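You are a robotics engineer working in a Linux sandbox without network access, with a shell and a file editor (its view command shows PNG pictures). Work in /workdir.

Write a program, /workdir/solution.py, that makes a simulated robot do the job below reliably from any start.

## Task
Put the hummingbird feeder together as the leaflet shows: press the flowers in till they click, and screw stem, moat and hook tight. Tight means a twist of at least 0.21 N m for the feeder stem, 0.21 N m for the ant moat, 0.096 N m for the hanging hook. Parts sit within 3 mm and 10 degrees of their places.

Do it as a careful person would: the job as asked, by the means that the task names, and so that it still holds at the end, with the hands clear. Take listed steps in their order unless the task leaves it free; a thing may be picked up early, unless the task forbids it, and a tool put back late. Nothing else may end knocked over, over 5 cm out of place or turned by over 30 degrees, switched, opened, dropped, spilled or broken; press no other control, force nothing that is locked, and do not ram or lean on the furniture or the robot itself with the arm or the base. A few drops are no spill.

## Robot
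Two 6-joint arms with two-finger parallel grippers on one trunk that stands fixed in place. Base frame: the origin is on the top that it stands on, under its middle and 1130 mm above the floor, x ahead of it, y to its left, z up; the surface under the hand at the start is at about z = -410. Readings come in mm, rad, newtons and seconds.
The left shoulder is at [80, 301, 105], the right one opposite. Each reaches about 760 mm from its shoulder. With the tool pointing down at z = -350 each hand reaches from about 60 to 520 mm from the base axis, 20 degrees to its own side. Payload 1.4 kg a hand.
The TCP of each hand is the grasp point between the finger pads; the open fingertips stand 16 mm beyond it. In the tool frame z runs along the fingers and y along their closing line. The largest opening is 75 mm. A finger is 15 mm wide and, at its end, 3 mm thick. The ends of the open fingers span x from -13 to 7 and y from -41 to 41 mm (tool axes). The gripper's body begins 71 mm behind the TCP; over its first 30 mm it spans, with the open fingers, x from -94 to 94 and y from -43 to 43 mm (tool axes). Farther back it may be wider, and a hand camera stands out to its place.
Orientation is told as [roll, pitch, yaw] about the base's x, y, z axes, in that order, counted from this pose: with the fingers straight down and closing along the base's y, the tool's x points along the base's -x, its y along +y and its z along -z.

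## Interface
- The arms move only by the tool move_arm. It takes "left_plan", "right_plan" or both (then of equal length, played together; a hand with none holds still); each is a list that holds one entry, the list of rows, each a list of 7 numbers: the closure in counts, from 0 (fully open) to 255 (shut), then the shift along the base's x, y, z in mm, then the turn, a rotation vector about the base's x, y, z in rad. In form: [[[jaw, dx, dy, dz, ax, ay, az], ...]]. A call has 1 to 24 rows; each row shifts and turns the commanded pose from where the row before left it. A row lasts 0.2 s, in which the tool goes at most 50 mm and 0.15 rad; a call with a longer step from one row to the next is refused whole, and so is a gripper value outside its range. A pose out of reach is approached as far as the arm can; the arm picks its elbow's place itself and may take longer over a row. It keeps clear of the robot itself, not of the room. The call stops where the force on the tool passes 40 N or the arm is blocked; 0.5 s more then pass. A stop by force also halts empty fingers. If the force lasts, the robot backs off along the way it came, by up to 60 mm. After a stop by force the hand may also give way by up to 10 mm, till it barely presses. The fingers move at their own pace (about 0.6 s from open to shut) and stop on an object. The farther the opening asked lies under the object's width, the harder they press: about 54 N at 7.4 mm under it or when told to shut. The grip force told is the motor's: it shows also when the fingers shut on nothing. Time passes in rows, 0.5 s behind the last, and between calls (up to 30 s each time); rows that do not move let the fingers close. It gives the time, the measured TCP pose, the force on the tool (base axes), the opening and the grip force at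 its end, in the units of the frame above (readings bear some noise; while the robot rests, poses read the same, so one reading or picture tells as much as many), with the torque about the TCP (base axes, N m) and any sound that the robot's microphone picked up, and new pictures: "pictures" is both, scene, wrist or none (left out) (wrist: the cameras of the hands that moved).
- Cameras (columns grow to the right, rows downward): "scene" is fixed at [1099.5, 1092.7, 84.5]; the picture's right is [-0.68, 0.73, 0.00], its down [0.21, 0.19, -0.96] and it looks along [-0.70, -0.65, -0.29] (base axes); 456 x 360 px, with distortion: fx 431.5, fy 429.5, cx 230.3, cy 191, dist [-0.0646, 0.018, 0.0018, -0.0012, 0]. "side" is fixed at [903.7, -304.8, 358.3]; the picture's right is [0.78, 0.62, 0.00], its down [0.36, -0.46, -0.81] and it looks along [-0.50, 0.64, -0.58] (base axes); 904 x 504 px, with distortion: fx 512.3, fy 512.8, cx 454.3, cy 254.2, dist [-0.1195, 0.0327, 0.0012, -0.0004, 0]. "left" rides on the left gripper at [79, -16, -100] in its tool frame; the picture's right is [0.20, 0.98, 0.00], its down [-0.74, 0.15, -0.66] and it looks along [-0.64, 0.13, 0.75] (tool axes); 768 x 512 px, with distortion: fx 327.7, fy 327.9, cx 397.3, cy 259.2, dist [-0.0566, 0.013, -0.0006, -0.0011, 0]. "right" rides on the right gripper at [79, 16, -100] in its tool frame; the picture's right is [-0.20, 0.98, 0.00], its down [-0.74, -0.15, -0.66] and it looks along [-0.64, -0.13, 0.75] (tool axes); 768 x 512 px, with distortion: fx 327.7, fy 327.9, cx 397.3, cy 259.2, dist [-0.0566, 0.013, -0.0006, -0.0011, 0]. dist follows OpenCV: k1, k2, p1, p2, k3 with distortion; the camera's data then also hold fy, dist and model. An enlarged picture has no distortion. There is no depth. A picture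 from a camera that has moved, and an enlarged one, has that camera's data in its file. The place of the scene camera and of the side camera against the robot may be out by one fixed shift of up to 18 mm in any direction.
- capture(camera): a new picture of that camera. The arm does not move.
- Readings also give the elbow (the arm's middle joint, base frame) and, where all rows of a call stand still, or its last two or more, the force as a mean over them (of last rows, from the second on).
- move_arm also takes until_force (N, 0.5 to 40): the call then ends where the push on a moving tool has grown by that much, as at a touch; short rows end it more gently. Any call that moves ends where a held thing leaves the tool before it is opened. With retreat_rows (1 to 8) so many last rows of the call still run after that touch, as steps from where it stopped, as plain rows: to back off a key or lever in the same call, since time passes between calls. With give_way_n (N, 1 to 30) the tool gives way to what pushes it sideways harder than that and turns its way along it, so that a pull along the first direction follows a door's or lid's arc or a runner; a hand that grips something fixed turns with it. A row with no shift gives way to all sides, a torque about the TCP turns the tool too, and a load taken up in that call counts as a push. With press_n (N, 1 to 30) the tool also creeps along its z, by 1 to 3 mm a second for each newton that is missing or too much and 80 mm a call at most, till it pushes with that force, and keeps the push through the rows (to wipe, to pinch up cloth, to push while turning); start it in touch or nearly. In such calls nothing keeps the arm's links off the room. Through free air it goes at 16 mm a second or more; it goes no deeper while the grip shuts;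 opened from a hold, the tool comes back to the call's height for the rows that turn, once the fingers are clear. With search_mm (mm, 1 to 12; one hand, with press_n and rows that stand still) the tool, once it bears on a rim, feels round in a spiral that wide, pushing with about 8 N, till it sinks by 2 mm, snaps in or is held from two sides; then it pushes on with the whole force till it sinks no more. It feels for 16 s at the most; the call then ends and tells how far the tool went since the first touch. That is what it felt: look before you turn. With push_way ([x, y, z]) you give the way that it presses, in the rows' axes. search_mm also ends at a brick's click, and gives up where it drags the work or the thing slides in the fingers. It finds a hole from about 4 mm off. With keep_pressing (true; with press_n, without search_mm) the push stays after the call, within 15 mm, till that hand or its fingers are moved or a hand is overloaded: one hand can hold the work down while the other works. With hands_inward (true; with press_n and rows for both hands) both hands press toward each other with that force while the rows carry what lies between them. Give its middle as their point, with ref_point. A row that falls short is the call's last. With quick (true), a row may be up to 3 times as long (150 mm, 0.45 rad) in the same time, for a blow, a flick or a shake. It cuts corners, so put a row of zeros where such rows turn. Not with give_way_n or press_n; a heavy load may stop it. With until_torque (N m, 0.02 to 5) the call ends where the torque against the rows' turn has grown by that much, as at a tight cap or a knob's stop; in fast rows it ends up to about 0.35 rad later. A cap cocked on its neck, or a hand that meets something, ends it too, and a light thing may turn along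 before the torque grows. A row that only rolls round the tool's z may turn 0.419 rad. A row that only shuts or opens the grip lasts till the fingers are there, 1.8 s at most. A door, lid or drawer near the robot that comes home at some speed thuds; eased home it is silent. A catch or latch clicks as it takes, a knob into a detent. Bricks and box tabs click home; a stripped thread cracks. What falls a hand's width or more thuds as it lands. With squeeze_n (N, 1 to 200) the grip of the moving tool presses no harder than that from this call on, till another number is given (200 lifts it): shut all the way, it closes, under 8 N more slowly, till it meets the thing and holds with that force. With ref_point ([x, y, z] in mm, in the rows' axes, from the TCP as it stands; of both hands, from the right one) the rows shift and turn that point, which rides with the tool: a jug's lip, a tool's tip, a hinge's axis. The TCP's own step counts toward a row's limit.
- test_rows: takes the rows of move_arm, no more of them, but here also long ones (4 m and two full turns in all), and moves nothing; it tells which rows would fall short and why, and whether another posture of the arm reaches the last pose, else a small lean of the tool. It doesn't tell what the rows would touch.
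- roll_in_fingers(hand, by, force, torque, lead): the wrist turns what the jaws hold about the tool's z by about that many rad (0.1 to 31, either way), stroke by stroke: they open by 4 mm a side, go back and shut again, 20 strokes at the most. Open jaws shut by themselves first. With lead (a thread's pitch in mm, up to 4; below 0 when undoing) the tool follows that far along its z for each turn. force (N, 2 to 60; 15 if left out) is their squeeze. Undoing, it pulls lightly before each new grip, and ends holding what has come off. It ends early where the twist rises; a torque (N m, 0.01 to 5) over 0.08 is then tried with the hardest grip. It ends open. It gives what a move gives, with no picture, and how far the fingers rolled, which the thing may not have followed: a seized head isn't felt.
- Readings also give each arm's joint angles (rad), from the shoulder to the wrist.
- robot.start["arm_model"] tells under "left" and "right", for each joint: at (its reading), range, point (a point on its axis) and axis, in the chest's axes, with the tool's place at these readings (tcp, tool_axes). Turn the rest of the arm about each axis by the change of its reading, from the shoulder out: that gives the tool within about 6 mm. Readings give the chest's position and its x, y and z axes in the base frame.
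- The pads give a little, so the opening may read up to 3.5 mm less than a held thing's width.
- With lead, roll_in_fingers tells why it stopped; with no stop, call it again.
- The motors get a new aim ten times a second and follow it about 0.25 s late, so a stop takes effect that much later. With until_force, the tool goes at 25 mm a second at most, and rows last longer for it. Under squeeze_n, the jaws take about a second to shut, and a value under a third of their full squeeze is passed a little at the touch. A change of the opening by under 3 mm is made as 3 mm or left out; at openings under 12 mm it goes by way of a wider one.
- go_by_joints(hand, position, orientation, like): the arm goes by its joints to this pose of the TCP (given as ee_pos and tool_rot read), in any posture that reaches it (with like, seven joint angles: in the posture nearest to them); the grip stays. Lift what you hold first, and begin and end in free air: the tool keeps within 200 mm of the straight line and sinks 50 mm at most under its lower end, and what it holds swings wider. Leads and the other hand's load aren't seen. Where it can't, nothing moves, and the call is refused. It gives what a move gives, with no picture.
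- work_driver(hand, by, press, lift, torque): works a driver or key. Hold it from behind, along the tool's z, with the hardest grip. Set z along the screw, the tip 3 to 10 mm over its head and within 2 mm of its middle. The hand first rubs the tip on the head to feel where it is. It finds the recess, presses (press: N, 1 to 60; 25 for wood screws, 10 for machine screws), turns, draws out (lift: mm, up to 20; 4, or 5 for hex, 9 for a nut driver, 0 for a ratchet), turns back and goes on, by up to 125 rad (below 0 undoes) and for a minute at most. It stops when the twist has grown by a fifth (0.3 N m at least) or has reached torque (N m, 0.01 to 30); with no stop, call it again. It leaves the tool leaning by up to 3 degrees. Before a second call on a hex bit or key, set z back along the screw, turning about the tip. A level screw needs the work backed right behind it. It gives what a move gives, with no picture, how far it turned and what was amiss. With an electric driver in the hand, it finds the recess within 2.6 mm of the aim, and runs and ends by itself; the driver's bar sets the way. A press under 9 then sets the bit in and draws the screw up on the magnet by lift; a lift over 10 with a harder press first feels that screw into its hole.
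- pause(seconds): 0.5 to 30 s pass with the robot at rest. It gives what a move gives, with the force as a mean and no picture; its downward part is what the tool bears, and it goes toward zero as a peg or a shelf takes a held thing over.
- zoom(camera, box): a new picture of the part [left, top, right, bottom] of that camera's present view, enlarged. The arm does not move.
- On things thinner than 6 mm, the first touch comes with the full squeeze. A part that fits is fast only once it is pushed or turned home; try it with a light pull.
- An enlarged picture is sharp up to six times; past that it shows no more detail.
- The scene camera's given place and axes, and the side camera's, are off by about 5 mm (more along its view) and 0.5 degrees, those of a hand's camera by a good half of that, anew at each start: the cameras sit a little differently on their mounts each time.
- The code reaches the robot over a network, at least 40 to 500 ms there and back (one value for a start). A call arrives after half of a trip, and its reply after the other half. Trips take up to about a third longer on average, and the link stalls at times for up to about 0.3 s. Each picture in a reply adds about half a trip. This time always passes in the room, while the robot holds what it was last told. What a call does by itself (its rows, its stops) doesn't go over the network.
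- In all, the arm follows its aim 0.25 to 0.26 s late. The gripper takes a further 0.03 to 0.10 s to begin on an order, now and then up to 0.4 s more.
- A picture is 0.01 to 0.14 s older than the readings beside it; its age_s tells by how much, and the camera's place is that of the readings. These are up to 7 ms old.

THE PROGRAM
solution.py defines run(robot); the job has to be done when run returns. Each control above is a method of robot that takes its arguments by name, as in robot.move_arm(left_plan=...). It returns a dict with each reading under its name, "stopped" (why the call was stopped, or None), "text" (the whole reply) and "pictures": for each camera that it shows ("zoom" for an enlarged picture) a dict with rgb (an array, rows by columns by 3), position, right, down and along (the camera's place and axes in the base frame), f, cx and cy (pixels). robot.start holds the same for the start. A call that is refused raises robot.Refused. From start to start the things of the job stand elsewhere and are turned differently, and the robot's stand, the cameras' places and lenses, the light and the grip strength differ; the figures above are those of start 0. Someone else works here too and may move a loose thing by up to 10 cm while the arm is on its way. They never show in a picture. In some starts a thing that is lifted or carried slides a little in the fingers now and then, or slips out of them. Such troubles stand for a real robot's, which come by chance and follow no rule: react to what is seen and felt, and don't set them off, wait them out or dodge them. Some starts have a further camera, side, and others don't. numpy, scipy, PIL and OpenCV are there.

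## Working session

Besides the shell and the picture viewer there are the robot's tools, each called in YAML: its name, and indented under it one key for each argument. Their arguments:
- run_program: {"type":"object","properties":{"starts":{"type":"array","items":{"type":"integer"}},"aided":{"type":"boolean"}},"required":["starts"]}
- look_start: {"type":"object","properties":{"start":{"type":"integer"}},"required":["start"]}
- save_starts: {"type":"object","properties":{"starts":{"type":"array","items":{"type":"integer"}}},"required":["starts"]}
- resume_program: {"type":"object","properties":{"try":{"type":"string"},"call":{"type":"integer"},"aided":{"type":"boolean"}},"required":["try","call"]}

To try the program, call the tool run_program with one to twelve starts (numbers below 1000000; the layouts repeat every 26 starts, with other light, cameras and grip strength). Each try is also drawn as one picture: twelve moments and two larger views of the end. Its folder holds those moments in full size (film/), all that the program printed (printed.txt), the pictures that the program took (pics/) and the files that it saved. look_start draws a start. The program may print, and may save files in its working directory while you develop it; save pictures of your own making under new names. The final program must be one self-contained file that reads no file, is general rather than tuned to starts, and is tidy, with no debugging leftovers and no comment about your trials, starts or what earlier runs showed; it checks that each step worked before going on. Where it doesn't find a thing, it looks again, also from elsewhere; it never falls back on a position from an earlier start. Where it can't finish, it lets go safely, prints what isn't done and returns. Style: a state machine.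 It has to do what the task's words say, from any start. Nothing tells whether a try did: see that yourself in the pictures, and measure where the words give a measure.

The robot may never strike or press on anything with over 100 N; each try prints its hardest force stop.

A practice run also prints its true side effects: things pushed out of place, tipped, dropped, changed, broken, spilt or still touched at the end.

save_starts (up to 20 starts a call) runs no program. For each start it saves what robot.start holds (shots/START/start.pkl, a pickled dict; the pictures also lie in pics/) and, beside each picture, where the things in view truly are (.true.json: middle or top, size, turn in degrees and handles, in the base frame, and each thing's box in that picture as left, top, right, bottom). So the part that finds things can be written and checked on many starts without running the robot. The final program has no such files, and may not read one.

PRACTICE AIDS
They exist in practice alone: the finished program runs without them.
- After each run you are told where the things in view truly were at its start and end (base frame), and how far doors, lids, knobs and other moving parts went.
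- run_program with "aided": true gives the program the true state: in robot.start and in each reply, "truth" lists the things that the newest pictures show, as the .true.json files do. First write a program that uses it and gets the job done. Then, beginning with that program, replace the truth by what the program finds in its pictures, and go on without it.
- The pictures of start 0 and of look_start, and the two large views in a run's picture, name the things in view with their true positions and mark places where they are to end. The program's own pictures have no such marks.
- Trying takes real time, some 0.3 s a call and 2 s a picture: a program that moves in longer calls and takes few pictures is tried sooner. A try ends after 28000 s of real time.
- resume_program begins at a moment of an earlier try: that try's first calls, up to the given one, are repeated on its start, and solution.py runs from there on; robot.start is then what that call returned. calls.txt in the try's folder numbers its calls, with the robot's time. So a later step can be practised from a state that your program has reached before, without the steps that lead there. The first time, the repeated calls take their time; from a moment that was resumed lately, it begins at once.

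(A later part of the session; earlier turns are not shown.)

```bash
cd /workdir/dev; cat p90_job.py
```

```text
# ---------------------------------------------------------------- the job

State = enum.Enum("State", "SURVEY CHOOSE MAKE_ROOM SEEK APPROACH GRASP SET_DOWN CARRY INSERT PRESS "
                           "RELEASE SCREW TIGHTEN CHECK RECOVER FINISH GIVE_UP END")

SETBACKS = 14                              # how many a step may meet with
TIME_LIMIT = 6000.0                        # seconds for the whole job
ROOM = 115                                 # how far before the robot's shelf the feeder has to stand
STROKE = 1.7                               # how far the hand rolls to either side, in rad
# Where to try next (mm along and across the heading) when a part does not go in.
PROBES = [(0, 0), (-1.2, 0), (0, 0), (1.2, 0), (0, -1.3), (0, 1.3), (-2.4, -0.6), (2.4, 0.6)]
RIM = (0, 5)                               # so far aside, a small part is sure not to go in


class Job:
    """The state machine. Each state is a method that returns the next state."""

    def __init__(self, robot):
        self.robot = robot
        self.hand = Hand(robot)
        self.bench = None
        self.steps = list(STEPS)
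        self.ports = list(PORTS)
        self.part = None                   # the part that the step is about
        self.seat = None                   # how it sits in the fingers, while it is carried
        self.grip = None
        self.grasp_at = None
        self.attitude = None               # its axes as it is to go in
        self.turned = None                 # how far it has been screwed, once it is on its stud
        self.idle_twists = []
        self.seated = False
        self.setbacks = 0
        self.complaint = "the time is up"

    def run(self):
        park_right_arm(self.robot)
        state = State.SURVEY
        while state is not State.END:
            note("==", state.name, self.part and self.part.kind)
            try:
                state = getattr(self, state.name.lower())()
            except (Setback, self.robot.Refused) as setback:
                note("SETBACK", setback)
                self.complaint = str(setback)
                self.setbacks += 1
                state = State.END if state in (State.FINISH, State.GIVE_UP) else State.RECOVER
            if state is not State.END and (self.setbacks > SETBACKS or self.hand.clock > TIME_LIMIT):
                state = State.GIVE_UP
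        if self.steps:
            print(f"Not done: {', '.join(step.kind for step in self.steps)} ({self.complaint}).")
        else:
            print("The feeder is put together.")

    # ------------------------------------------------ helpers

    @property
    def step(self):
        return self.steps[0]

    @property
    def holding(self):
        return self.hand.closure > 250 and -4 < self.hand.opening - self.grip.width < 3 \
            and self.hand.opening > 1.2

    @property
    def well_held(self):
        """Whether the part sits straight enough in the fingers to be fitted."""
        kind = self.part.kind
        return angle_between(self.seat.axis, -UP) < (0.65 if kind in ("flower", "shade") else 0.4) \
            and (kind == "flower" or self.grip is GRIPS[kind])

    def place(self, height):
        """Where the part's foot belongs when it is at a height over the dish's."""
        feeder = self.bench.feeder
        if self.step.kind != "flower":
            return feeder[0].pose(UP * height)
        cover = next(part for part in feeder if part.kind == "cover")
        return cover.pose(self.ports[0]) + UP * (height - self.step.entry)

    def tool_at(self, height, probe=(0, 0)):
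        """The tool's pose that has the part upright at a height over its place, or beside that."""
        tool = Pose(self.place(height), self.attitude) @ self.seat.inverse
        return tool.shifted(turn(UP * heading_of(tool)) @ [*probe, 0])

    def lower(self, probe, first, last):
        """Lowers the part step by step till it bears; returns the height that it has come to."""
        for height in np.linspace(first, last, int(first - last) // 4 + 2):
            self.hand.move(self.tool_at(height, probe), 2)
            self.part.pose = self.hand.pose @ self.seat
            reached = self.part.pose.p[2] - self.place(0)[2]
            note("  lower", probe, height, self.part.pose.p - self.place(0), truth(self.part), self.hand.sounds)
            if reached > height + 2.3:
                break
        self.feel_held()
        return reached

    def learn_depth(self, reached):
        """Takes the height at which the part bears on the rim for how deep it sits in the fingers."""
        hand, part, error = self.hand, self.part, self.step.entry - reached
        hand.relax()
        if abs(error) < (9.5 if part.small else 6):
            sight = part.middle - hand.pose(hand.build.mount.p)
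            self.seat = hand.pose.inverse @ (hand.pose @ self.seat).slid(sight, error)

    def travel(self, pose):
        """Takes the hand, with what it carries, to a pose in free air."""
        hand = self.hand
        if hand.off(pose.shifted(UP * (hand.pose.p[2] - pose.p[2]))) > 12:
            load = self.seat and Part(self.part.kind, self.seat)
            room = Room(hand, self.bench.obstacles, hand.opening, load)
            hand.go(room.route(pose.shifted(UP * 9), self.bench.floor))
        hand.come_down(pose)

    def views_from(self, outlooks):
        """Views from those outlooks that can be reached, which are varied after a setback."""
        hand, views = self.hand, []
        swing = self.setbacks % 5 * (-1) ** self.setbacks
        hand.set_opening(75)
        for bearing, distance, z, yaw, tilt in outlooks:
            pose = outlook_pose(hand, (bearing + 2 * swing, distance, z, yaw + 6 * swing, tilt))
            path = Room(hand, self.bench.things, hand.opening).route(pose, self.bench.floor)
            if path:
                hand.go(path + path[-1:] * 4)
                views.append(hand.look())
        return views

    def see_held(self, view):
        """Learns how the part sits in the fingers.

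        A picture hardly tells its depth in them, so that is kept unless a wide part has slid.
        """
        self.feel_held()
        part, tool, best = self.part, self.hand.pose, None
        spin = 0.1 if part.kind in ("flower", "cover") else 0.01
        for slack, shift, tilt in ((3, [1.5, 1.5, 0.05], 0.012),
                                   (12, [8, 8, 0.5 if part.small else 8], 0.15)):
            if best is None or best.share < 0.7:
                part.pose = tool @ self.seat
                result = fit(view, [part], self.bench.things, slack, shift, tilt, spin)
                note("   held", slack, result.share, (tool @ self.seat).step_to(result.pose)[:3], np.degrees((tool @ self.seat).step_to(result.pose)[3:5]), truth(part), result.pose.p - UP * TABLE_Z)
                if best is None or result.share > best.share + 0.12:
                    best = result
        if best.good:
            self.seat = tool.inverse @ best.pose
        part.pose = tool @ self.seat
        return best.good

    def see_fitted(self):
        """Whether the part is seen at its place on the feeder."""
        hand, bench, part = self.hand, self.bench, self.part
        for rise in (0, 30):
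            hand.lift(rise)
            view = hand.look()
            bench.see_feeder(view)
            trial = copy.copy(part)
            result = measure(view, trial, but(bench.things, part), 0, 0.05, 0.03)
            note("check", result.share, trial.pose.p - part.pose.p, np.degrees(trial.pose.axis[:2]), spot(view, [part], 3)[1], truth(part), truth(bench.feeder[0]))
            if result.good:
                if part.kind in ("ring", "flower"):
                    part.pose = Pose((trial if part.kind == "ring" else part).pose.p, trial.pose.levelled().R)
                return True
        return spot(view, [part], 3)[1] > 0.1

    def feel_held(self):
        if not self.holding:
            raise Setback(f"the {self.part.kind} has slipped out of the fingers")

    def roll(self, first, last, stride, lead=0.0):
        """The postures that roll the upright hand about the part from one heading to another."""
        headings = np.linspace(first, last, int(abs(last - first) / stride) + 2)
        return self.hand.through(self.hand.goal, [
            grasp_pose(self.part, heading, 0).shifted(UP * lead * (heading - first) / 2 / np.pi)
            for heading in headings])

    def stroke_ends(self):
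        """The heading of the hand now, and at the start and at the end of a stroke."""
        outward = self.hand.bearing(self.part.pose.p)
        start = STROKE
        if self.part.kind == "hook":
            start -= (outward + STROKE - self.part.pose.spin) % np.pi
        return (outward + wrap(heading_of(self.hand.pose) - outward), outward + start,
                outward - STROKE + 0.06)

    def count_stroke(self, start):
        """Notes how far the part has turned since a heading, and where the feeder has slid to."""
        hand, part, angle = self.hand, self.part, start - self.stroke_ends()[0]
        self.turned += angle
        self.bench.shift_feeder(hand.pose(PAD_END) - part.pose.p)
        part.pose = Pose(part.pose.p - UP * PITCH * angle / 2 / np.pi, turn(UP * heading_of(hand.pose)))

    def let_go(self):
        self.hand.relax()
        self.hand.set_opening(self.grip.opening if self.grip else 75)
        self.seat = None

    def get_clear(self):
        if self.bench:
            self.hand.lift(min(60, self.bench.top + 80 - self.hand.pose.p[2]))

    # ------------------------------------------------ states

    def survey(self):
        self.bench = Bench(*survey(self.hand))
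        note("bench", [(p.kind, truth(p)) for p in self.bench.things], [p.kind for p in self.bench.unseen])
        return State.CHOOSE

    def choose(self):
        """Picks the part for the next step; one that has gone missing is sought first."""
        if not self.steps:
            return State.FINISH
        if self.bench.stud.pose.p[0] < SHELF[0] + ROOM and self.setbacks < SETBACKS / 2:
            return State.MAKE_ROOM
        parts, missing = ([part for part in group if part.kind == self.step.kind]
                          for group in (self.bench.loose, self.bench.unseen))
        if not parts or (missing and self.setbacks % 3 == 1):
            return State.SEEK
        self.part = min(parts, key=lambda part: (
            part.tries, not self.bench.lies_on_feeder(part), not part.upright, part.pose.p[0]))
        self.part.tries += 1
        self.grip = grip_for(self.part)
        return State.APPROACH

    def make_room(self):
        """Takes the feeder by the stud on its top and moves it out from under the robot's shelf."""
        hand, bench, stud = self.hand, self.bench, self.bench.stud
        self.grip = grip_for(stud)
        hand.set_opening(self.grip.opening)
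        pose = best_posture(hand, Room(hand, bench.obstacles, self.grip.opening),
                            grasp_choices(hand, stud), (0, 40))
        if pose is None:
            raise Setback("the hand cannot get at the feeder")
        self.travel(pose.shifted(UP * 25))
        if not bench.see_feeder(hand.look()) or np.linalg.norm(bench.stud.pose.p - stud.pose.p) > 10:
            raise Setback("the feeder is not where it was")
        pose, way = pose.shifted(bench.stud.pose.p - stud.pose.p), bench.way_out()
        hand.settle(pose, 1.0)
        hand.set_opening(0)
        note("stud", hand.opening, way, truth(bench.feeder[0]))
        if not self.holding:
            raise Setback("the fingers missed the feeder")
        for shift, stride in ((UP * 8, 3), (way + UP * 8, 5), (way - UP * 2, 2)):
            hand.move(pose.shifted(shift), stride)
            note("  shifted", hand.pose.p - pose.p, truth(bench.feeder[0]))
        bench.shift_feeder(hand.pose.p - pose.p)
        self.let_go()
        hand.lift(45)
        if not bench.see_feeder(hand.look()) or bench.stud.pose.p[0] < SHELF[0] + ROOM:
            raise Setback("the feeder has not come along")
        return State.CHOOSE

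    def seek(self):
        """Looks all over the table, and from close by where the part was last or seems to be."""
        hand, bench = self.hand, self.bench
        part = [part for part in bench.unseen if part.kind == self.step.kind][-1]
        doubt = {"flower": 4, "hook": 4, "stem": 2, "moat": 2}.get(part.kind, 1)   # that it still stands
        overview = self.views_from(OVERVIEW)
        if (self.setbacks + 1) % doubt == 0 and bench.seek(overview, part.kind):
            return State.CHOOSE
        for _ in range(3):
            place = part.pose.p
            views = self.views_from(outlooks_round(hand, place, max(-270, bench.top + 45)))
            if not part.small and bench.seek(views, part.kind):
                return State.CHOOSE
            centre = stray_colour(views + overview, part, bench.things, bench.top + 20)
            if centre is None:
                break
            if np.linalg.norm((centre - place)[:2]) < 70:
                if bench.seek_fallen(views, part, centre):
                    return State.CHOOSE
                break
            part.pose = standing(part.kind, centre).pose
        raise Setback(f"the {part.kind} is not in sight")

    def approach(self):
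        """Brings the open hand over the part, looking at it from high up and then from close by."""
        hand, bench, part = self.hand, self.bench, self.part
        hand.set_opening(self.grip.opening)
        rise, pose = 80, None
        for _ in range(6):
            if rise == 80 or pose is None:
                room = Room(hand, but(bench.obstacles, part), self.grip.opening)
                pose = best_posture(hand, room, grasp_choices(hand, part))
                if pose is None:
                    raise Setback(f"the hand cannot get at the {part.kind}")
            self.travel(pose.shifted(UP * min(rise, 130 * -pose.axis[2] - 25)))
            before, view = part.pose, hand.look()
            if part not in bench.see_loose(view, before.p):
                bench.lose(part)
                raise Setback(f"the {part.kind} is not where it was")
            by_wire = self.grip is GRIPS["hook"]
            if by_wire:
                find_spin(hand.look_closer(view, part.middle, 40), part)
            shift = part.pose.p - before.p
            note("look", rise, shift, np.degrees(part.pose.spin), "yaw", np.degrees(wrap(heading_of(pose) - hand.bearing(pose.p))), "tilt", np.degrees(np.arcsin(-pose.R[2, 0])), truth(part))
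            askew = by_wire and abs(wrap(heading_of(pose) - part.pose.spin, np.pi)) > 0.65
            if np.linalg.norm(shift) > (25 if rise == 80 else 6) or (askew and rise < 80):
                rise = 80
            elif rise == 80:
                rise, pose = 25, None
            else:
                self.grasp_at = pose.shifted(shift)
                return State.GRASP
        raise Setback(f"the {part.kind} does not keep its place")

    def grasp(self):
        """Takes the part, lifts it and sees how it sits in the fingers."""
        hand, part = self.hand, self.part
        hand.settle(self.grasp_at.shifted(UP * 11), 1.2)
        hand.move(self.grasp_at, 4)
        note("at grasp", hand.pose.step_to(self.grasp_at)[:3], truth(part))
        if hand.pose.p[2] - self.grasp_at.p[2] > 7:
            raise Setback(f"something keeps the fingers from the {part.kind}")
        hand.set_opening(0)
        note("closed", hand.opening, truth(part))
        if not self.holding:
            self.bench.lose(part)
            raise Setback(f"the fingers missed the {part.kind}")
        if part.kind == "cover":
            part.show_ports()
        if self.grip is GRIPS["hook"]:
            part.pose = Pose(part.pose.p, turn(UP * heading_of(hand.pose)))
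        seat, hold = hand.pose.inverse @ part.pose, UP * self.grip.z
        if not part.upright:                   # the jaws have squared it, and they centre it
            seat = seat.turned(turn_onto(seat.axis, unit(seat.axis * [1, 0, 1])), seat(hold))
        self.seat = seat.shifted((self.grasp_at.inverse(part.pose(hold)) - seat(hold)) * [0, 1, 0])
        self.bench.loose.remove(part)
        self.hand.lift(45)
        seen = self.see_held(hand.look())
        return State.CARRY if self.well_held and (seen or not part.small) else State.SET_DOWN

    def set_down(self):
        """Puts a badly held part down within easy reach, as upright as may be, to take it anew."""
        hand, bench, part = self.hand, self.bench, self.part
        room = Room(hand, bench.obstacles, self.grip.opening)
        pose = best_posture(hand, room, rest_choices(hand, Part(part.kind, self.seat), bench.obstacles))
        if pose is None:
            raise Setback(f"there is no room to set the {part.kind} down")
        self.travel(pose.shifted(UP * 15))
        self.feel_held()
        for depth in (-1, 2, 5):
            hand.move(pose.shifted(-UP * depth), 2)
            note("  set", depth, (hand.pose @ self.seat).p - UP * TABLE_Z, np.degrees(angle_between((hand.pose @ self.seat).axis, UP)), "tilt", np.degrees(np.arcsin(-pose.R[2, 0])), truth(part))
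            if hand.pose.p[2] > pose.p[2] - depth + 1.5:
                break
        part.pose = hand.pose @ self.seat
        self.let_go()
        if angle_between(part.pose.axis, UP) < part.tipping:
            part.pose = Pose([*part.pose.p[:2], TABLE_Z], part.pose.levelled().R)
            bench.loose.append(part)
        else:
            bench.lose(part)
        self.setbacks += 1
        self.complaint = f"the {part.kind} cannot be held straight"
        hand.lift(60)
        note("  left", truth(part))
        return State.CHOOSE

    def carry(self):
        """Brings the part over its place and finds the feeder there."""
        hand, bench, step = self.hand, self.bench, self.step
        near = [part for part in bench.things if step.kind != "flower" or part.kind != "cover"]
        room = Room(hand, near, self.grip.width + 8)
        for aside in ((0, 0, 0), (0, 0, 0), (30, 90, 20), (30, -90, 20)):
            place = self.place(step.home)
            pose = best_posture(hand, room, place_choices(hand, self.seat, Pose(place)))
            if pose is None:
                raise Setback(f"the hand cannot bring the {step.kind} to its place")
            self.travel(pose.shifted(UP * (bench.top + 22 - place[2]) + aside))
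            view = hand.look()
            self.see_held(view)
            if bench.see_feeder(view, [self.part]) and np.linalg.norm(self.place(step.home) - place) < 15:
                self.attitude = self.part.pose.levelled().R
                return State.INSERT
        raise Setback("the feeder is not where it was")

    def insert(self):
        """Lowers the part till it bears, and tries again close by if it did not go in.

        A small part goes in by only a little, so it is first set on the rim for comparison.
        """
        hand, bench, step, part = self.hand, self.bench, self.step, self.part
        hand.sounds = ""
        if part.small:
            hand.come_down(self.tool_at(step.entry + 9, RIM))
            self.learn_depth(self.lower(RIM, step.entry + 2, step.entry - 13))
        for probe in PROBES:
            hand.come_down(self.tool_at(step.entry + 9))
            view, before = hand.look(), self.place(0)
            self.see_held(view)
            bench.see_feeder(view, [part])
            if np.linalg.norm(self.place(0) - before) > 10:
                raise Setback("the feeder is not where it was")
            if part.small:
                view = hand.look_closer(view, self.place(step.entry + 4), 20)
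                bench.see_feeder(view, [part], close=True)
            hand.settle(self.tool_at(step.entry + 2, probe), 0.6)
            reached = self.lower(probe, step.entry - 2.5, step.rest - 4)
            if -5 < reached - step.rest < min(6, 0.5 * (step.entry - step.rest)):
                return State.PRESS if step.kind == "flower" else State.RELEASE
            hand.relax()
            if not part.small:
                self.learn_depth(reached)
        raise Setback(f"the {part.kind} does not go in")

    def press(self):
        """Presses a flower in till it clicks."""
        hand = self.hand
        hand.relax()
        joints = hand.joints
        for force in range(10, 70, 5):
            if "snap" in hand.sounds or not hand.follow([joints] * 3, press=force):
                break
            note("  press", force, hand.push, (hand.pose @ self.seat).p - self.place(0), truth(self.part), hand.sounds)
        hand.follow([joints] * 2)
        if "snap" not in hand.sounds:
            raise Setback("the flower does not click")
        return State.RELEASE

    def release(self):
        """Leaves the part on the feeder."""
        part = self.part
        part.pose = Pose(self.place(self.step.rest), part.pose.levelled().R)
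        self.let_go()
        self.bench.feeder.append(part)
        self.hand.lift(45)
        if not self.step.twist:
            return State.CHECK
        self.turned, self.seated, self.idle_twists = 0.0, False, []
        return State.SCREW

    def screw(self):
        """Takes a new grip on the part and turns it by one stroke, or till it meets its seat."""
        hand, part = self.hand, self.part
        to_go = 2 * np.pi * (self.step.rest - self.step.home) / PITCH - self.turned
        if to_go < -6 * np.pi:
            raise Setback(f"the {part.kind} does not come to its seat")
        now, start, end = self.stroke_ends()
        pose = grasp_pose(part, start, 0)
        if hand.pose.p[2] > pose.p[2] + 15:
            self.travel(pose.shifted(UP * 40))
        else:
            hand.go(self.roll(now, start, 0.135))
            hand.come_down(pose)
        view, before = hand.look(), part.pose.p
        if not self.bench.see_feeder(view) or np.linalg.norm(part.pose.p - before) > 10:
            raise Setback("the feeder is not where it was")
        self.bench.see_feeder(hand.look_closer(view, part.pose(UP * self.grip.z), 30), close=True)
        pose = grasp_pose(part, start, 0)
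        hand.settle(pose, 1.0)
        hand.set_opening(0)
        note("regrip", hand.opening, hand.pose.step_to(pose)[:3], truth(part))
        if not self.holding:
            raise Setback(f"the fingers missed the {part.kind}")
        if self.seated:
            return State.TIGHTEN
        path = self.roll(start, end, 0.075 if to_go > 2.2 * np.pi else 0.05, PITCH)
        if not path:
            raise Setback("the hand cannot roll that far")
        hand.follow(path[:1] * 2, press=16, until_force=5)
        hand.follow(path[:1] * 2, press=16)
        for first in range(0, len(path), 24):
            if not self.seated:
                self.seated = not hand.follow(path[first:first + 24], press=16, until_torque=0.1)
                self.idle_twists += [] if self.seated else [hand.twist]
                note("  stroke", self.seated, hand.twist, (hand.pose(PAD_END) - part.pose(UP * self.grip.z)), np.degrees(hand.pose.axis[:2]), truth(part), truth(self.bench.feeder[0]), hand.sounds)
        hand.relax()
        self.count_stroke(start)
        if self.seated:
            return State.TIGHTEN
        self.let_go()
        return State.SCREW

    def tighten(self):
        """Bears down, so that the dish does not turn along, and twists till it is tight."""
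        hand, step = self.hand, self.step
        idle = np.clip(np.median(self.idle_twists or [0.05]), 0.02, 0.15)
        now, _, end = self.stroke_ends()
        path, twists = self.roll(now, min(now, max(end - 0.1, now - 0.9)), 0.025), []
        if not path:
            raise Setback("the hand cannot roll that far")
        hand.follow(path[:1] * 2, press=16)
        press = 28.0
        for joints in path:
            hand.follow([joints] * 2, press=press)
            press = np.clip(press + 0.3 * (31 - hand.push), 20, 50)
            twists.append(hand.twist - idle)
            note("  tighten", twists[-1], (hand.joints - hand.aim)[5] * 1000, truth(self.part), truth(self.bench.feeder[0]), hand.sounds, press, hand.push)
            twist = np.median(twists[-5:]) if len(twists) >= 5 else 0.0
            if twist > step.twist + 0.07 or (len(twists) >= 9 and twist < 0.04):
                break
        hand.follow([hand.joints] * 2, press=press)
        hand.follow([hand.goal] * 2)
        self.count_stroke(now)
        self.let_go()
        if "crack" in hand.sounds:
            self.complaint = f"the thread of the {step.kind} has cracked"
            return State.GIVE_UP
        if twist <= step.twist + 0.07:
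            self.seated = len(twists) < 9 or twist >= 0.04
            return State.SCREW
        note("tight after", self.turned / 2 / np.pi, "idle", idle)
        self.hand.lift(45)
        return State.CHECK

    def check(self):
        """Sees whether the part is at its place, and ticks the step off."""
        step, part = self.step, self.part
        part.pose = Pose(self.place(step.home), part.pose.R)
        if not self.see_fitted() and not step.twist:
            self.bench.lose(part)
            raise Setback(f"the {part.kind} is not on the feeder")
        if part.kind == "flower":
            self.ports.pop(0)
        self.steps.pop(0)
        self.part, self.turned, self.setbacks = None, None, 0
        return State.CHOOSE

    def recover(self):
        """Gets clear after a setback and takes the step up again."""
        self.hand.relax()
        empty = self.hand.opening < 1.2
        if self.bench is None:
            return State.SURVEY
        if self.seat and self.holding:
            self.get_clear()
            return State.CARRY if self.well_held and self.setbacks % 3 else State.SET_DOWN
        if self.seat:
            note("LOST", truth(self.part), self.hand.pose.p - UP * TABLE_Z)
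            self.part.pose = self.hand.pose @ self.seat
            self.bench.lose(self.part)
        self.let_go()
        self.get_clear()
        if self.turned is not None and (
                empty or self.turned == 0 and (self.setbacks % 4 == 3 or not self.see_fitted())):
            self.bench.lose(self.part)
            self.turned = None
        return State.CHOOSE if self.turned is None else State.SCREW

    def finish(self):
        self.travel(outlook_pose(self.hand, OVERVIEW[0]))
        return State.END

    def give_up(self):
        """Sets down what the hand holds and gets clear."""
        if self.seat and self.holding:
            with contextlib.suppress(Setback):
                self.set_down()
        self.let_go()
        self.get_clear()
        return State.END


def run(robot):
    Job(robot).run()
```

```bash
cd /workdir/dev; cat p10_geom.py p20_parts.py p25_steps.py
```

```text
import contextlib
import copy
import enum
import functools
import itertools
from collections import namedtuple

import cv2
import numpy as np
from scipy.optimize import least_squares
from scipy.spatial import ConvexHull
from scipy.spatial.transform import Rotation

UP = np.array([0.0, 0.0, 1.0])
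DOWNWARD = np.diag([-1.0, 1.0, -1.0])      # tool axes with the fingers straight down
TABLE_Z = -410.0
TABLE = np.array([(215, -200), (605, 950)])    # corners of the area in which parts may be


# ---------------------------------------------------------------- geometry

def unit(v):
    v = np.asarray(v, float)
    return v / np.maximum(np.linalg.norm(v, axis=-1, keepdims=True), 1e-12)


def turn(rotvec):
    return cv2.Rodrigues(np.asarray(rotvec, float))[0]


def rotvec(matrix):
    return Rotation.from_matrix(matrix).as_rotvec()


def turn_onto(a, b):
    """The shortest turn that takes direction a to direction b."""
    axis = np.cross(a, b)
    return turn(unit(axis) * np.arctan2(np.linalg.norm(axis), np.dot(a, b)))


def angle_between(a, b):
    return np.arccos(np.clip(np.dot(a, b), -1, 1))


def wrap(angle, period=2 * np.pi):
    return (angle + period / 2) % period - period / 2


def squared_up(columns):
    """The turn nearest to three roughly orthogonal axes."""
    u, _, v = np.linalg.svd(np.transpose(columns))
    return u @ v


def but(things, *left_out):
    return [thing for thing in things if thing not in left_out]


def circle(radius, z, count):
    angles = np.arange(count) * 2 * np.pi / count
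    return np.c_[radius * np.cos(angles), radius * np.sin(angles), np.full(count, z)]


class Pose:
    """A rigid placement: axes R and origin p."""

    def __init__(self, p=(0, 0, 0), R=None):
        self.p = np.array(p, float)
        self.R = np.eye(3) if R is None else np.array(R, float)

    def __matmul__(self, other):
        R = self.R @ other.R
        return Pose(self.p + self.R @ other.p, 1.5 * R - 0.5 * R @ R.T @ R)     # keeps the axes square

    def __call__(self, points):
        return np.asarray(points, float) @ self.R.T + self.p

    @property
    def inverse(self):
        return Pose(-self.R.T @ self.p, self.R.T)

    @property
    def axis(self):
        return self.R[:, 2]

    @property
    def spin(self):
        return np.arctan2(self.R[1, 0], self.R[0, 0])

    def levelled(self, about=None):
        return self.turned(turn_onto(self.axis, UP), about)

    def shifted(self, shift):
        return Pose(self.p + shift, self.R)

    def slid(self, sight, rise):
        """The pose moved along a line of sight till it has risen by so much."""
        return self.shifted(sight * rise / sight[2])

    def turned(self, R, about=None):
        about = self.p if about is None else about
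        return Pose(about + R @ (self.p - about), R @ self.R)

    def nudged(self, step):
        return Pose(self.p + step[:3], turn(step[3:]) @ self.R)

    def step_to(self, other):
        return np.r_[other.p - self.p, rotvec(other.R @ self.R.T)]


# ---------------------------------------------------------------- the parts

# Colours are given relative to the table top's.
COLOURS = {
    "table": (1.0, 1.0, 1.0), "red": (0.9, 0.25, 0.32), "green": (0.3, 0.65, 0.45),
    "yellow": (1.15, 0.97, 0.38), "orange": (1.1, 0.6, 0.25), "brass": (0.75, 0.6, 0.22),
    "white": (1.15, 1.22, 1.38), "clear": (0.95, 1.0, 1.09), "dark": (0.25, 0.22, 0.25),
    "wood": (0.8, 0.65, 0.45),
}
COLOUR_NAMES = list(COLOURS)
PORTS = circle(40, 10, 6)                  # the mouths of the cover's holes


def lathe(colour, *outline, at=(0.0, 0.0)):
    """Segments (x, y, r0, z0, r1, z1, colour) of a surface turned about a vertical axis."""
    return [(*at, *a, *b, COLOUR_NAMES.index(colour)) for a, b in zip(outline, outline[1:])]


def stud(z, length):
    return lathe("brass", (2.9, z), (2.9, z + length - 1), (2, z + length), (0, z + length))


def petals():
    return sum((lathe("yellow", (0, 12.8), (5.3, 12.8), (5.3, 21), (0, 21), at=point[:2])
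                for point in circle(7.3, 0, 5)), [])


# Each shape stands on its own z = 0, sizes in mm.
SHAPES = {name: np.array(segments) for name, segments in {
    "dish": lathe("clear", (56, 0), (60, 3), (60, 13), (66, 15), (66, 17), (60, 17), (60, 34),
                  (58, 34), (58, 3), (0, 3))
    + lathe("red", (11.8, 3), (11.8, 10), (8, 10), (8, 47), (5.5, 50), (0, 50)) + stud(50, 12),
    "ring": lathe("red", (62.2, 0), (64.8, 0), (65.6, 2), (65.6, 10), (65, 11), (61.7, 11),
                  (61.7, 2), (62.2, 0))
    + lathe("red", (86.4, 0), (90.3, 0), (90.3, 4), (89.3, 5), (86, 5), (86.4, 0)),
    "guard": lathe("white", (8.5, 0), (52, 0), (52, 3), (13, 3), (13, 15), (12, 16), (8.5, 16),
                   (8.5, 0)),
    "cover": lathe("red", (8.5, 6.2), (56, 6.2), (56, 0), (57.5, 0), (57.5, 6), (64, 6), (64, 9),
                   (63, 10), (14, 10), (14, 23), (13, 24), (8.5, 24), (8.5, 6.2)),
    "flower": lathe("yellow", (0, 0), (4, 0), (4.5, 1), (4.5, 12.8))
    + lathe("yellow", (5, 21), (0, 21)) + petals()
    + lathe("orange", (4.5, 21.1), (0, 21.1)) + lathe("dark", (1.5, 21.2), (0, 21.2)),
    "stem": lathe("red", (0, 0), (12.5, 0), (13, 15), (5, 23), (5, 67), (11, 73), (11, 75), (4, 75),
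                  (4, 85), (0, 85)) + stud(85, 12),
    "shade": lathe("green", (4.6, 22), (67, 0), (69, 0), (69, 1.5), (40, 16), (13, 25), (13, 34),
                   (4.6, 34), (4.6, 22)),
    "moat": lathe("red", (0, 0), (21, 0), (24, 3), (24, 25), (23, 26), (21.5, 26), (21.5, 3), (7, 3),
                  (7, 29), (0, 29)) + stud(29, 10),
    "hook": lathe("brass", (0, 0), (9.7, 0), (10, 12.5), (1.8, 15.5), (1.8, 27), (0, 27)),
    "stud": stud(0, 10),                                      # the feeder's top, at any stage
    "socket": lathe("wood", (21, 0), (21, 11), (0, 11)),      # the holder round one flower
}.items()}

# What tells how a part is turned: points, the colour they have or lack, and the part's symmetry.
WIRE = np.array([(13.2 * np.cos(a), 0, 44 + 13.2 * np.sin(a)) for a in np.linspace(-1.1, 3.2, 24)])
WIRE_BALL = np.vstack([WIRE @ turn(UP * angle).T for angle in np.arange(8) * np.pi / 4])
SHAPES["whole hook"] = np.vstack([SHAPES["hook"]] + [
    lathe("brass", (0, z - 2.3), (2.3, z), (0, z + 2.3), at=(x, 0)) for x, _, z in WIRE])
MARKS = {
    "ring": (np.vstack([circle(r, 4, 6) for r in (72, 76, 80)]), "red", 1, 6),
    "cover": (np.vstack([circle(r, 8, 6) for r in (38.5, 40, 41.5)]), "red", -1, 6),
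    "flower": (np.vstack([circle(r, 21, 5) for r in (10.5, 11.5)]), "yellow", 1, 5),
    "hook": (WIRE, "brass", 1, 1),
}


@functools.cache
def surface(kind):
    """Points all over a shape."""
    points = [WIRE_BALL] if kind == "hook" else []
    for x, y, r0, z0, r1, z1, _ in SHAPES[kind]:
        for r, z in np.linspace((r0, z0), (r1, z1), int(np.hypot(r1 - r0, z1 - z0) / 7) + 2):
            points.append(circle(r, z, int(min(2 * r, 8 + r)) + 1) + [x, y, 0])
    return np.unique(np.vstack(points).round(1), axis=0)


class Part:
    def __init__(self, kind, pose):
        self.kind = kind
        self.pose = pose
        self.shape = SHAPES[kind]
        self.height = self.shape[:, [3, 5]].max()
        self.radius = np.max(self.shape[:, [2, 4]].max(1) + np.hypot(*self.shape[:, :2].T))
        self.size = np.hypot(self.radius, self.height / 2)
        self.small = self.radius < 30
        self.tipping = np.arctan2(self.shape[self.shape[:, 3] < 1, 2].max(), 0.35 * self.height)
        self.ported = False
        self.tries = 0

    def show_ports(self):
        """Adds the holes to the cover's shape, once it is known how the cover is turned."""
        walls = [lathe("red", (4.8, 6.2), (4.8, 9.4), (5.4, 10), at=point[:2]) for point in PORTS]
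        self.shape, self.ported = np.vstack([SHAPES[self.kind], *walls]), True

    @property
    def middle(self):
        return self.pose([0, 0, self.height / 2])

    @property
    def upright(self):
        return angle_between(self.pose.axis, UP) < 0.17

    @property
    def lowest(self):
        return self.pose(surface(self.kind))[:, 2].min()

    def cast(self, eye, rays):
        """How far each ray from eye runs till it meets the part, and the colour there."""
        x, y, r0, z0, r1, z1, colour = self.shape.T
        o = self.pose.inverse(eye)
        d = rays @ self.pose.R
        dx, dy, dz = d[:, :1], d[:, 1:2], d[:, 2:]
        ox, oy = o[0] - x, o[1] - y
        flat = z0 == z1
        slope = (r1 - r0) / np.where(flat, 1, z1 - z0)
        radius = r0 + slope * (o[2] - z0)
        a = dx ** 2 + dy ** 2 - (slope * dz) ** 2
        b = ox * dx + oy * dy - radius * slope * dz
        c = ox ** 2 + oy ** 2 - radius ** 2
        with np.errstate(divide="ignore", invalid="ignore"):
            t = (z0 - o[2]) / dz
            where = ox + t * dx + 1j * (oy + t * dy)
            hit = flat & (t > 0) & ((np.abs(where) - r0) * (np.abs(where) - r1) <= 0)
            if self.ported:
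                folded = np.abs(where) * np.exp(1j * wrap(np.angle(where), np.pi / 3))
                hit &= np.abs(folded - PORTS[0, 0]) > np.where(z0 < 10, 4.8, 5.4)
            reach = np.where(hit, t, np.inf)
            root = np.sqrt(b * b - a * c)
            for t in ((-b - root) / a, (-b + root) / a):
                z = o[2] + t * dz
                hit = ~flat & (t > 0) & ((z - z0) * (z - z1) <= 0)
                reach = np.minimum(reach, np.where(hit, t, np.inf))
        return reach.min(1), colour[reach.argmin(1)].astype(int)

    def contours(self, eye, spacing):
        """Points and tangents on the creases and on the outlines as seen from eye."""
        o = self.pose.inverse(eye)
        points, tangents = [], []
        rims = np.unique(np.r_[self.shape[:, :4], self.shape[:, [0, 1, 4, 5]]], axis=0)
        for x, y, r, z in rims[rims[:, 2] > 0]:
            a = np.linspace(0, 2 * np.pi, max(16, int(2 * np.pi * r / spacing)), endpoint=False)
            points.append(np.c_[x + r * np.cos(a), y + r * np.sin(a), 0 * a + z])
            tangents.append(np.c_[-np.sin(a), np.cos(a), 0 * a])
        for x, y, r0, z0, r1, z1, _ in self.shape:
            if z0 == z1:
                continue
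            cosine = (r0 + (r1 - r0) / (z1 - z0) * (o[2] - z0)) / np.hypot(o[0] - x, o[1] - y)
            count = int(np.hypot(r1 - r0, z1 - z0) / spacing + 0.5)
            if abs(cosine) >= 1 or not count:
                continue
            share = (np.arange(count)[:, None] + 0.5) / count
            for side in (-1, 1):
                a = np.arctan2(o[1] - y, o[0] - x) + side * np.arccos(cosine)
                ends = np.array([[x + r * np.cos(a), y + r * np.sin(a), z]
                                 for r, z in ((r0, z0), (r1, z1))])
                points.append(ends[0] + share * (ends[1] - ends[0]))
                tangents.append(np.tile(unit(ends[1] - ends[0]), (count, 1)))
        return self.pose(np.vstack(points)), np.vstack(tangents) @ self.pose.R.T


def extent(parts):
    """The middle and the radius of a ball round some parts."""
    largest = max(parts, key=lambda part: part.size)
    return largest.middle, max(np.hypot(np.linalg.norm(part.middle - largest.middle), part.size)
                               for part in parts)


def first_hit(parts, eye, rays):
    """Distance, colour and part index of what each ray meets first (the table if nothing)."""
    reach = np.full(len(rays), np.inf)
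    colour = np.zeros(len(rays), int)
    which = np.full(len(rays), -1)
    for index, part in enumerate(parts):
        miss = np.linalg.norm(np.cross(rays, part.middle - eye), axis=1)
        near = np.flatnonzero(miss < part.size + 1)
        if len(near):
            t, c = part.cast(eye, rays[near])
            nearer = t < reach[near]
            hit = near[nearer]
            reach[hit], colour[hit], which[hit] = t[nearer], c[nearer], index
    return reach, colour, which


# The leaflet's steps. Heights are those of a part's foot over the dish's: where it meets its mate,
# where it comes to rest when slid on, and where it is home. twist is what counts as tight.
Step = namedtuple("Step", "kind entry rest home twist")
STEPS = [Step("ring", 34, 18, 18, 0), Step("guard", 50, 10, 10, 0), Step("cover", 44, 28, 28, 0),
         *[Step("flower", 38.5, 30, 29, 0)] * len(PORTS),
         Step("stem", 62, 55, 52, 0.21), Step("shade", 127, 105, 105, 0),
         Step("moat", 149, 142, 139, 0.21), Step("hook", 178, 174, 168, 0.096)]
PITCH = 1.0
```

```bash
cd /workdir/dev; cat p40_arm.py p50_hand.py
```

```text
# ---------------------------------------------------------------- the arm's build

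REAL_JOINTS = [0, 1, 3, 4, 5, 6]
FINGERTIP = np.array([6.0, 1.6, 15.3])     # its corner on the camera's side, from the pad's middle
PAD_END = np.array([1.0, 0.0, 17.0])       # middle of the fingertips, as they meet things

# Convex pieces of one finger (y counts from its pad) and of the gripper's body, in tool axes.
KNEE = [(6, 0, -13), (6, 7, -13), (-30, 0, -13), (-30, 7, -13)]
FINGER = [np.array([(6, 0, 15.5), (6, 3.3, 15.5), (-4, 0, 15.5), (-4, 3.3, 15.5), *KNEE]),
          np.array([(5, 0, -71), (5, 25, -71), (5, 25, -52), (-70, 0, -45), (-70, 20, -62), *KNEE])]
HOUSING = np.array([(x, y, z) for x in (-94, 7) for y in (-43, 43) for z in (-66, -100)])


def hand_pieces(opening):
    return [HOUSING] + [(piece + [0, opening / 2, 0]) * [1, side, 1]
                        for piece in FINGER for side in (-1, 1)]


def heading_of(tool):
    """The direction on the table at right angles to the closing line, away from the camera."""
    return np.arctan2(-tool.R[0, 1], tool.R[1, 1])


def tool_reading(reply, hand="left"):
    R = Rotation.from_euler("xyz", reply[hand + "_tool_rot"]).as_matrix()
    return Pose(reply[hand + "_ee_pos"], R @ DOWNWARD)


def camera_reading(picture):
    return Pose(picture["position"], squared_up([picture[k] for k in ("right", "down", "along")]))


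class Chain:
    """The joints of the left arm as its own model tells them."""

    def __init__(self, start):
        model = start["arm_model"]["left"]
        chest = np.array(start["chest position"])
        self.zero, self.limits, points, axes = (
            np.array(model[key])[REAL_JOINTS] for key in ("at", "range", "point", "axis"))
        self.points, self.axes = points + chest, unit(axes)
        self.tool = Pose(model["tcp"] + chest, squared_up(model["tool_axes"]))

    def frames(self, joints):
        """The tool's pose, and a point and the axis of each joint."""
        R, p = np.eye(3), np.zeros(3)
        points, axes = np.empty((2, 6, 3))
        for i, angle in enumerate(joints - self.zero):
            points[i], axes[i] = R @ self.points[i] + p, R @ self.axes[i]
            R = R @ turn(self.axes[i] * angle)
            p = points[i] - R @ self.points[i]
        return Pose(p, R) @ self.tool, points, axes

    def pose(self, joints):
        return self.frames(joints)[0]

    def torques(self, joints, point, force):
        """The torque (N m) that a force at a point puts on each joint."""
        _, points, axes = self.frames(joints)
        return np.cross(axes, point - points) @ force / 1000

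    def weight(self, joints):
        """Roughly the torque that the arm's own weight puts on each joint."""
        tool, points, axes = self.frames(joints)
        middles = np.vstack([(points[1:4] + points[2:5]) / 2, points[5], points[5] + 40 * tool.axis])
        masses = np.array([1.5, 1.0, 0.45, 0.4, 0.6]) * (np.arange(1, 6) >= np.arange(6)[:, None])
        levers = np.cross(axes[:, None], middles - points[:, None])[..., 2]
        return -0.00981 * np.sum(masses * levers, 1)

    def solve(self, pose, joints):
        """Joint angles for a tool pose, sought from the given ones; None if there are none."""
        for _ in range(25):
            tool, points, axes = self.frames(joints)
            error = tool.step_to(pose) * [1, 1, 1, 200, 200, 200]
            if np.abs(error).max() < 0.01:
                return joints
            slopes = np.vstack([np.cross(axes, tool.p - points).T, 200 * axes.T])
            step = slopes.T @ np.linalg.solve(slopes @ slopes.T + 9 * np.eye(6), error)
            joints = joints + step * min(1, 0.5 / np.abs(step).max())
            joints[2] = max(joints[2], 0.05)
        return None


class Build:
    """Where the tool and its camera truly are for given joint readings.

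    The errors are: height and tilt of the stand, an offset for each joint, the sag of three joints
    per N m, the play of the first joint, and the camera's place on its mount.
    """

    EXPECTED = np.r_[np.zeros(9), 0, 0.0008, 0.012, 0.0023, np.zeros(6)]
    SPREAD = np.r_[10, 0.02, 0.02, 1e-4, [0.03] * 4, 0.1, 0.0005, 0.0005, 0.005, 0.001,
                   [3] * 3, [0.006] * 3]

    def __init__(self, chain, read_mount, errors=EXPECTED):
        self.chain, self.read_mount, self.errors = chain, read_mount, errors
        self.stand = Pose((0, 0, errors[0])).turned(turn([*errors[1:3], 0]), chain.points[0])
        self.mount = read_mount.nudged(errors[13:])

    def bend(self, weight, lean):
        """What the joints stand beyond their readings."""
        errors = self.errors
        return errors[3:9] + np.r_[-errors[12] * lean, errors[9:12] * weight[1:4], 0, 0]

    def tool(self, joints, lean=0.0):
        return self.stand @ self.chain.pose(joints + self.bend(self.chain.weight(joints), lean))

    def solve(self, pose, near, lean=0.0, margin=0.02):
        """The joint readings that put the tool at a true pose; None if it is out of reach."""
        joints = self.chain.solve(self.stand.inverse @ pose, near)
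        if joints is None:
            return None
        joints = joints - self.bend(self.chain.weight(joints), lean)
        low, high = self.chain.limits.T
        return joints if np.all((joints > low + margin) & (joints < high - margin)) else None


def calibrate(build, surveys, tips, places):
    """Fits the arm's errors and the parts' places to what the camera saw.

    surveys holds (joints, lean, camera pose assumed, {kind: Fit}), tips holds (view, point in the
    tool, pixel), places the rough position of each kind.
    """
    kinds = list(places)
    count = len(Build.EXPECTED)
    jitter = np.r_[[0.4] * 3, [0.002] * 3]
    weights, whiteners = [], []
    for joints, _, camera, fits in surveys:
        weights.append(build.chain.weight(joints))
        slopes = np.vstack([fit.slopes_about(camera.p) for fit in fits.values()]) * jitter
        whiteners.append(np.linalg.inv(np.linalg.cholesky(np.eye(len(slopes)) + slopes @ slopes.T)))

    def unpack(values):
        spots = {kind: np.r_[xy, TABLE_Z] for kind, xy in zip(kinds, values[count:].reshape(-1, 2))}
        return Build(build.chain, build.read_mount, values[:count]), spots

    def misfit(values):
        trial, spots = unpack(values)
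        rows = [(trial.errors - Build.EXPECTED) / Build.SPREAD]
        for (joints, lean, camera, fits), weight, whitener in zip(surveys, weights, whiteners):
            true = trial.stand @ build.chain.pose(joints + trial.bend(weight, lean)) @ trial.mount
            back = camera @ true.inverse
            rows.append(whitener @ np.concatenate([
                fit.misfit(back @ Pose(spots[kind], fit.pose.R)) for kind, fit in fits.items()]))
        for view, point, pixel in tips:
            view.pose = trial.mount
            rows.append((view.project(point) - pixel) / (0.12 * view.scale(point)))
        return np.concatenate(rows)

    start = np.r_[build.errors, np.ravel([places[kind][:2] for kind in kinds])]
    scale = np.r_[Build.SPREAD, np.full(2 * len(kinds), 5.0)]
    result = least_squares(misfit, start, x_scale=scale, loss="soft_l1", f_scale=1.5, max_nfev=25)
    return *unpack(result.x), np.sqrt(np.mean(result.fun ** 2))

# ---------------------------------------------------------------- moving the hand

class Setback(Exception):
    """A step did not work out and has to be taken up again."""


class Hand:
    """The left arm, steered in true poses, with its gripper and camera."""

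    TRAIL = np.array([4, 12, 6.5, 7, 5, 4]) / 1000     # how far each joint trails its command
    DRAW_IN = 4.0
    STIFFNESS = np.array([80, 80, 80, 10, 10, 10])     # N m per rad

    def __init__(self, robot):
        self.robot = robot
        start = robot.start
        self.chain = Chain(start)
        self.build = Build(self.chain,
                           tool_reading(start).inverse @ camera_reading(start["pictures"]["left"]))
        self.aim = self.goal = np.array(start["left_joint angles"])[REAL_JOINTS]
        self.way = self.trim = np.zeros(6)
        self.lean = 0.0
        self.closure = 0.0
        self.sounds = ""
        self.table_colour = np.ones(3)
        self.read(start)

    def read(self, reply):
        joints = np.array(reply["left_joint angles"])[REAL_JOINTS]
        tool, points, axes = self.chain.frames(joints)
        slopes = np.vstack([np.cross(axes, tool.p - points).T / 0.15, axes.T / 0.001])
        error = tool.step_to(tool_reading(reply)) / np.repeat([0.15, 0.001], 3)
        joints += np.linalg.solve(slopes.T @ slopes + np.eye(6) / 0.0007 ** 2, slopes.T @ error)
        self.joints = joints
        self.clock = reply["t"]
        self.opening = reply["left_grip_width"]
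        self.push, self.twist = reply["left_ft_force"][2], reply["left_ft_torque"][2]
        self.sounds += "".join(line for line in reply.get("text", "").splitlines()
                               if line.startswith("heard"))

    @property
    def pose(self):
        return self.build.tool(self.joints, self.lean)

    def command(self, aims, **options):
        """Commands the joints through the aims; tells whether the arm was left to do so."""
        last, rows, swivel = self.chain.pose(self.aim), [], self.joints[0]
        for aim in aims:
            if abs(aim[0] - swivel) > 0.008:
                self.lean, swivel = np.sign(aim[0] - swivel), aim[0]
            goal = self.chain.pose(aim)
            length = np.linalg.norm(last.step_to(goal).reshape(2, 3), axis=1)
            for left in range(int(np.max(length / [48, 0.145])) + 1, 0, -1):
                step = last.step_to(goal) / left
                step = np.r_[step[:3].round(1), step[3:].round(3)]
                last = last.nudged(step)
                rows.append([self.closure, *step.tolist()])
        for first in range(0, len(rows), 24):
            reply = self.robot.move_arm(left_plan=[rows[first:first + 24]], **options)
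            self.read(reply)
            if reply["stopped"] or "out of reach" in reply["text"]:
                self.aim = self.goal = self.joints
                self.way = self.trim = np.zeros(6)
                return False
        reached = self.chain.solve(last, aim)
        self.aim = aim if reached is None else reached
        return True

    def follow(self, path, press=0.0, **options):
        """Takes the joints through some postures, leading them by as much as they trail.

        With press, they are also led by what makes the tool bear down with that force.
        """
        aims = []
        give = 1 / self.STIFFNESS + self.build.errors[[9, 9, 10, 11, 11, 11]]
        for joints in path:
            self.way = np.clip(self.way + (joints - self.goal) / 0.002, -1, 1)
            self.goal = joints
            load = self.chain.torques(joints, self.chain.pose(joints)(PAD_END), -press * UP)
            aims.append(joints + self.TRAIL * self.way + self.trim + give * load)
        return self.command(aims, **options)

    def go(self, path):
        """Follows a path on which nothing should be in the way."""
        if not path:
            raise Setback("the arm has no way there")
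        if not self.follow(path):
            raise Setback("the arm was stopped on its way")

    def sweep(self, first, last):
        """The postures on the way from one to another by the joints."""
        poses = [self.chain.pose(joints) for joints in np.linspace(first, last, 9)]
        longest = np.max([np.linalg.norm(a.step_to(b).reshape(2, 3), axis=1)
                          for a, b in zip(poses, poses[1:])], 0)
        return list(np.linspace(first, last, int(8 * np.max(longest / [32, 0.11])) + 2)[1:])

    def through(self, joints, poses):
        """The postures that lead on from one through some poses; none if they are out of reach."""
        path = [joints]
        for pose in poses:
            path.append(self.build.solve(pose, path[-1], self.lean, 0.0))
            if path[-1] is None:
                return []
        return path[1:]

    def line(self, joints, pose, stride):
        """The postures, stride mm apart, on a straight line to a pose."""
        start = self.build.tool(joints, self.lean)
        step = start.step_to(pose)
        count = int(max(np.linalg.norm(step[:3]) / stride, np.linalg.norm(step[3:]) / 0.1)) + 1
        return self.through(joints, [start.nudged(step * (i + 1) / count) for i in range(count)])

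    def move(self, pose, stride=10.0):
        path = self.line(self.goal, pose, stride)
        self.go(path + path[-1:])

    def off(self, pose):
        """How far the tool is from a pose, in mm; height and turn count less."""
        return np.linalg.norm(self.pose.step_to(pose) * [1, 1, 0.4, 30, 30, 15])

    def come_down(self, pose, rise=9.0):
        """Comes down onto a pose in free air, each joint from one side, and learns from the miss."""
        top = self.line(self.goal, pose.shifted(UP * rise), 10)
        down = top and self.line(top[-1], pose, 3.1)
        if down:
            travel = down[-1] - top[-1]
            sway = np.where(travel > 0.001, -1, 1) * np.maximum(0, 0.008 - np.abs(travel))
            down = top + [top[-1] + sway, top[-1]] + down + down[-1:] * 3
        self.go(down)
        miss = self.goal - self.joints
        note("  down", self.pose.step_to(pose)[:3], (self.trim * 1000).round(), self.way.round(1))
        trim = self.trim + (0.45 if np.abs(miss).max() < 0.02 else 0.9) * miss
        self.trim = np.clip(trim, -0.012, 0.012)
        self.aim = self.aim - (trim - self.trim)   # more than friction: the command has strayed

    def settle(self, pose, tolerance):
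        for _ in range(4):
            if self.off(pose) > tolerance:
                self.come_down(pose)
        if self.off(pose) > tolerance + 2.5:
            raise Setback("the hand does not come to its place")

    def lift(self, height):
        """Goes straight up, by less if the arm does not reach so high.

        The arm draws in as its joints reverse, so it is aimed outward by as much.
        """
        outward = turn(UP * self.bearing(self.pose.p)) @ [self.DRAW_IN, 0, 0]
        for rise in np.arange(height, 0, -10):
            path = self.through(self.goal, [self.pose.shifted(outward + UP * z)
                                            for z in np.linspace(min(8, rise), rise, int(rise / 10) + 1)])
            if path:
                return self.go(path + path[-1:])

    def relax(self):
        self.goal, self.way = self.joints, np.zeros(6)
        self.command([self.joints] * 2)

    def set_opening(self, opening):
        self.closure = float(np.clip(round(255 * (1 - opening / 75)), 0, 255))
        self.command([self.aim])

    def picture(self):
        return self.robot.capture(camera="left")["pictures"]["left"]

    def look(self):
        return self.view(self.picture(), self.pose, self.opening)

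    def look_closer(self, view, point, radius):
        """An enlarged picture of what lies round a point in the present view."""
        half = np.clip(radius * view.scale(point), 43, 250) * np.array([1.5, 1])
        centre = np.clip(view.project(point), half, view.size - half)
        box = np.r_[centre - half, centre + half].astype(int).tolist()
        picture = self.robot.zoom(camera="left", box=box)["pictures"]["zoom"]
        return self.view(picture, self.pose, self.opening)

    def view(self, picture, tool, opening):
        """A picture with its true camera, and with the hand itself masked."""
        view = View(picture, tool @ self.build.mount, self.table_colour)
        for piece in hand_pieces(opening):
            view.hide(tool(piece))
        return view

    def guess(self, pose):
        """A posture from which to seek the joints for a pose."""
        outward = self.bearing(pose.p)
        return np.array([-outward, 1.2, 1.3, 0.5, 1.57, wrap(heading_of(pose) - outward)])

    def posture(self, pose):
        return self.build.solve(pose, self.guess(pose))

    def bearing(self, point):
        x, y, _ = point - self.chain.points[0]
        return np.arctan2(y, x)

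    def facing(self, point, yaw=0.0, tilt=0.0):
        return turn(UP * (self.bearing(point) + yaw)) @ turn([0, -tilt, 0]) @ DOWNWARD
```

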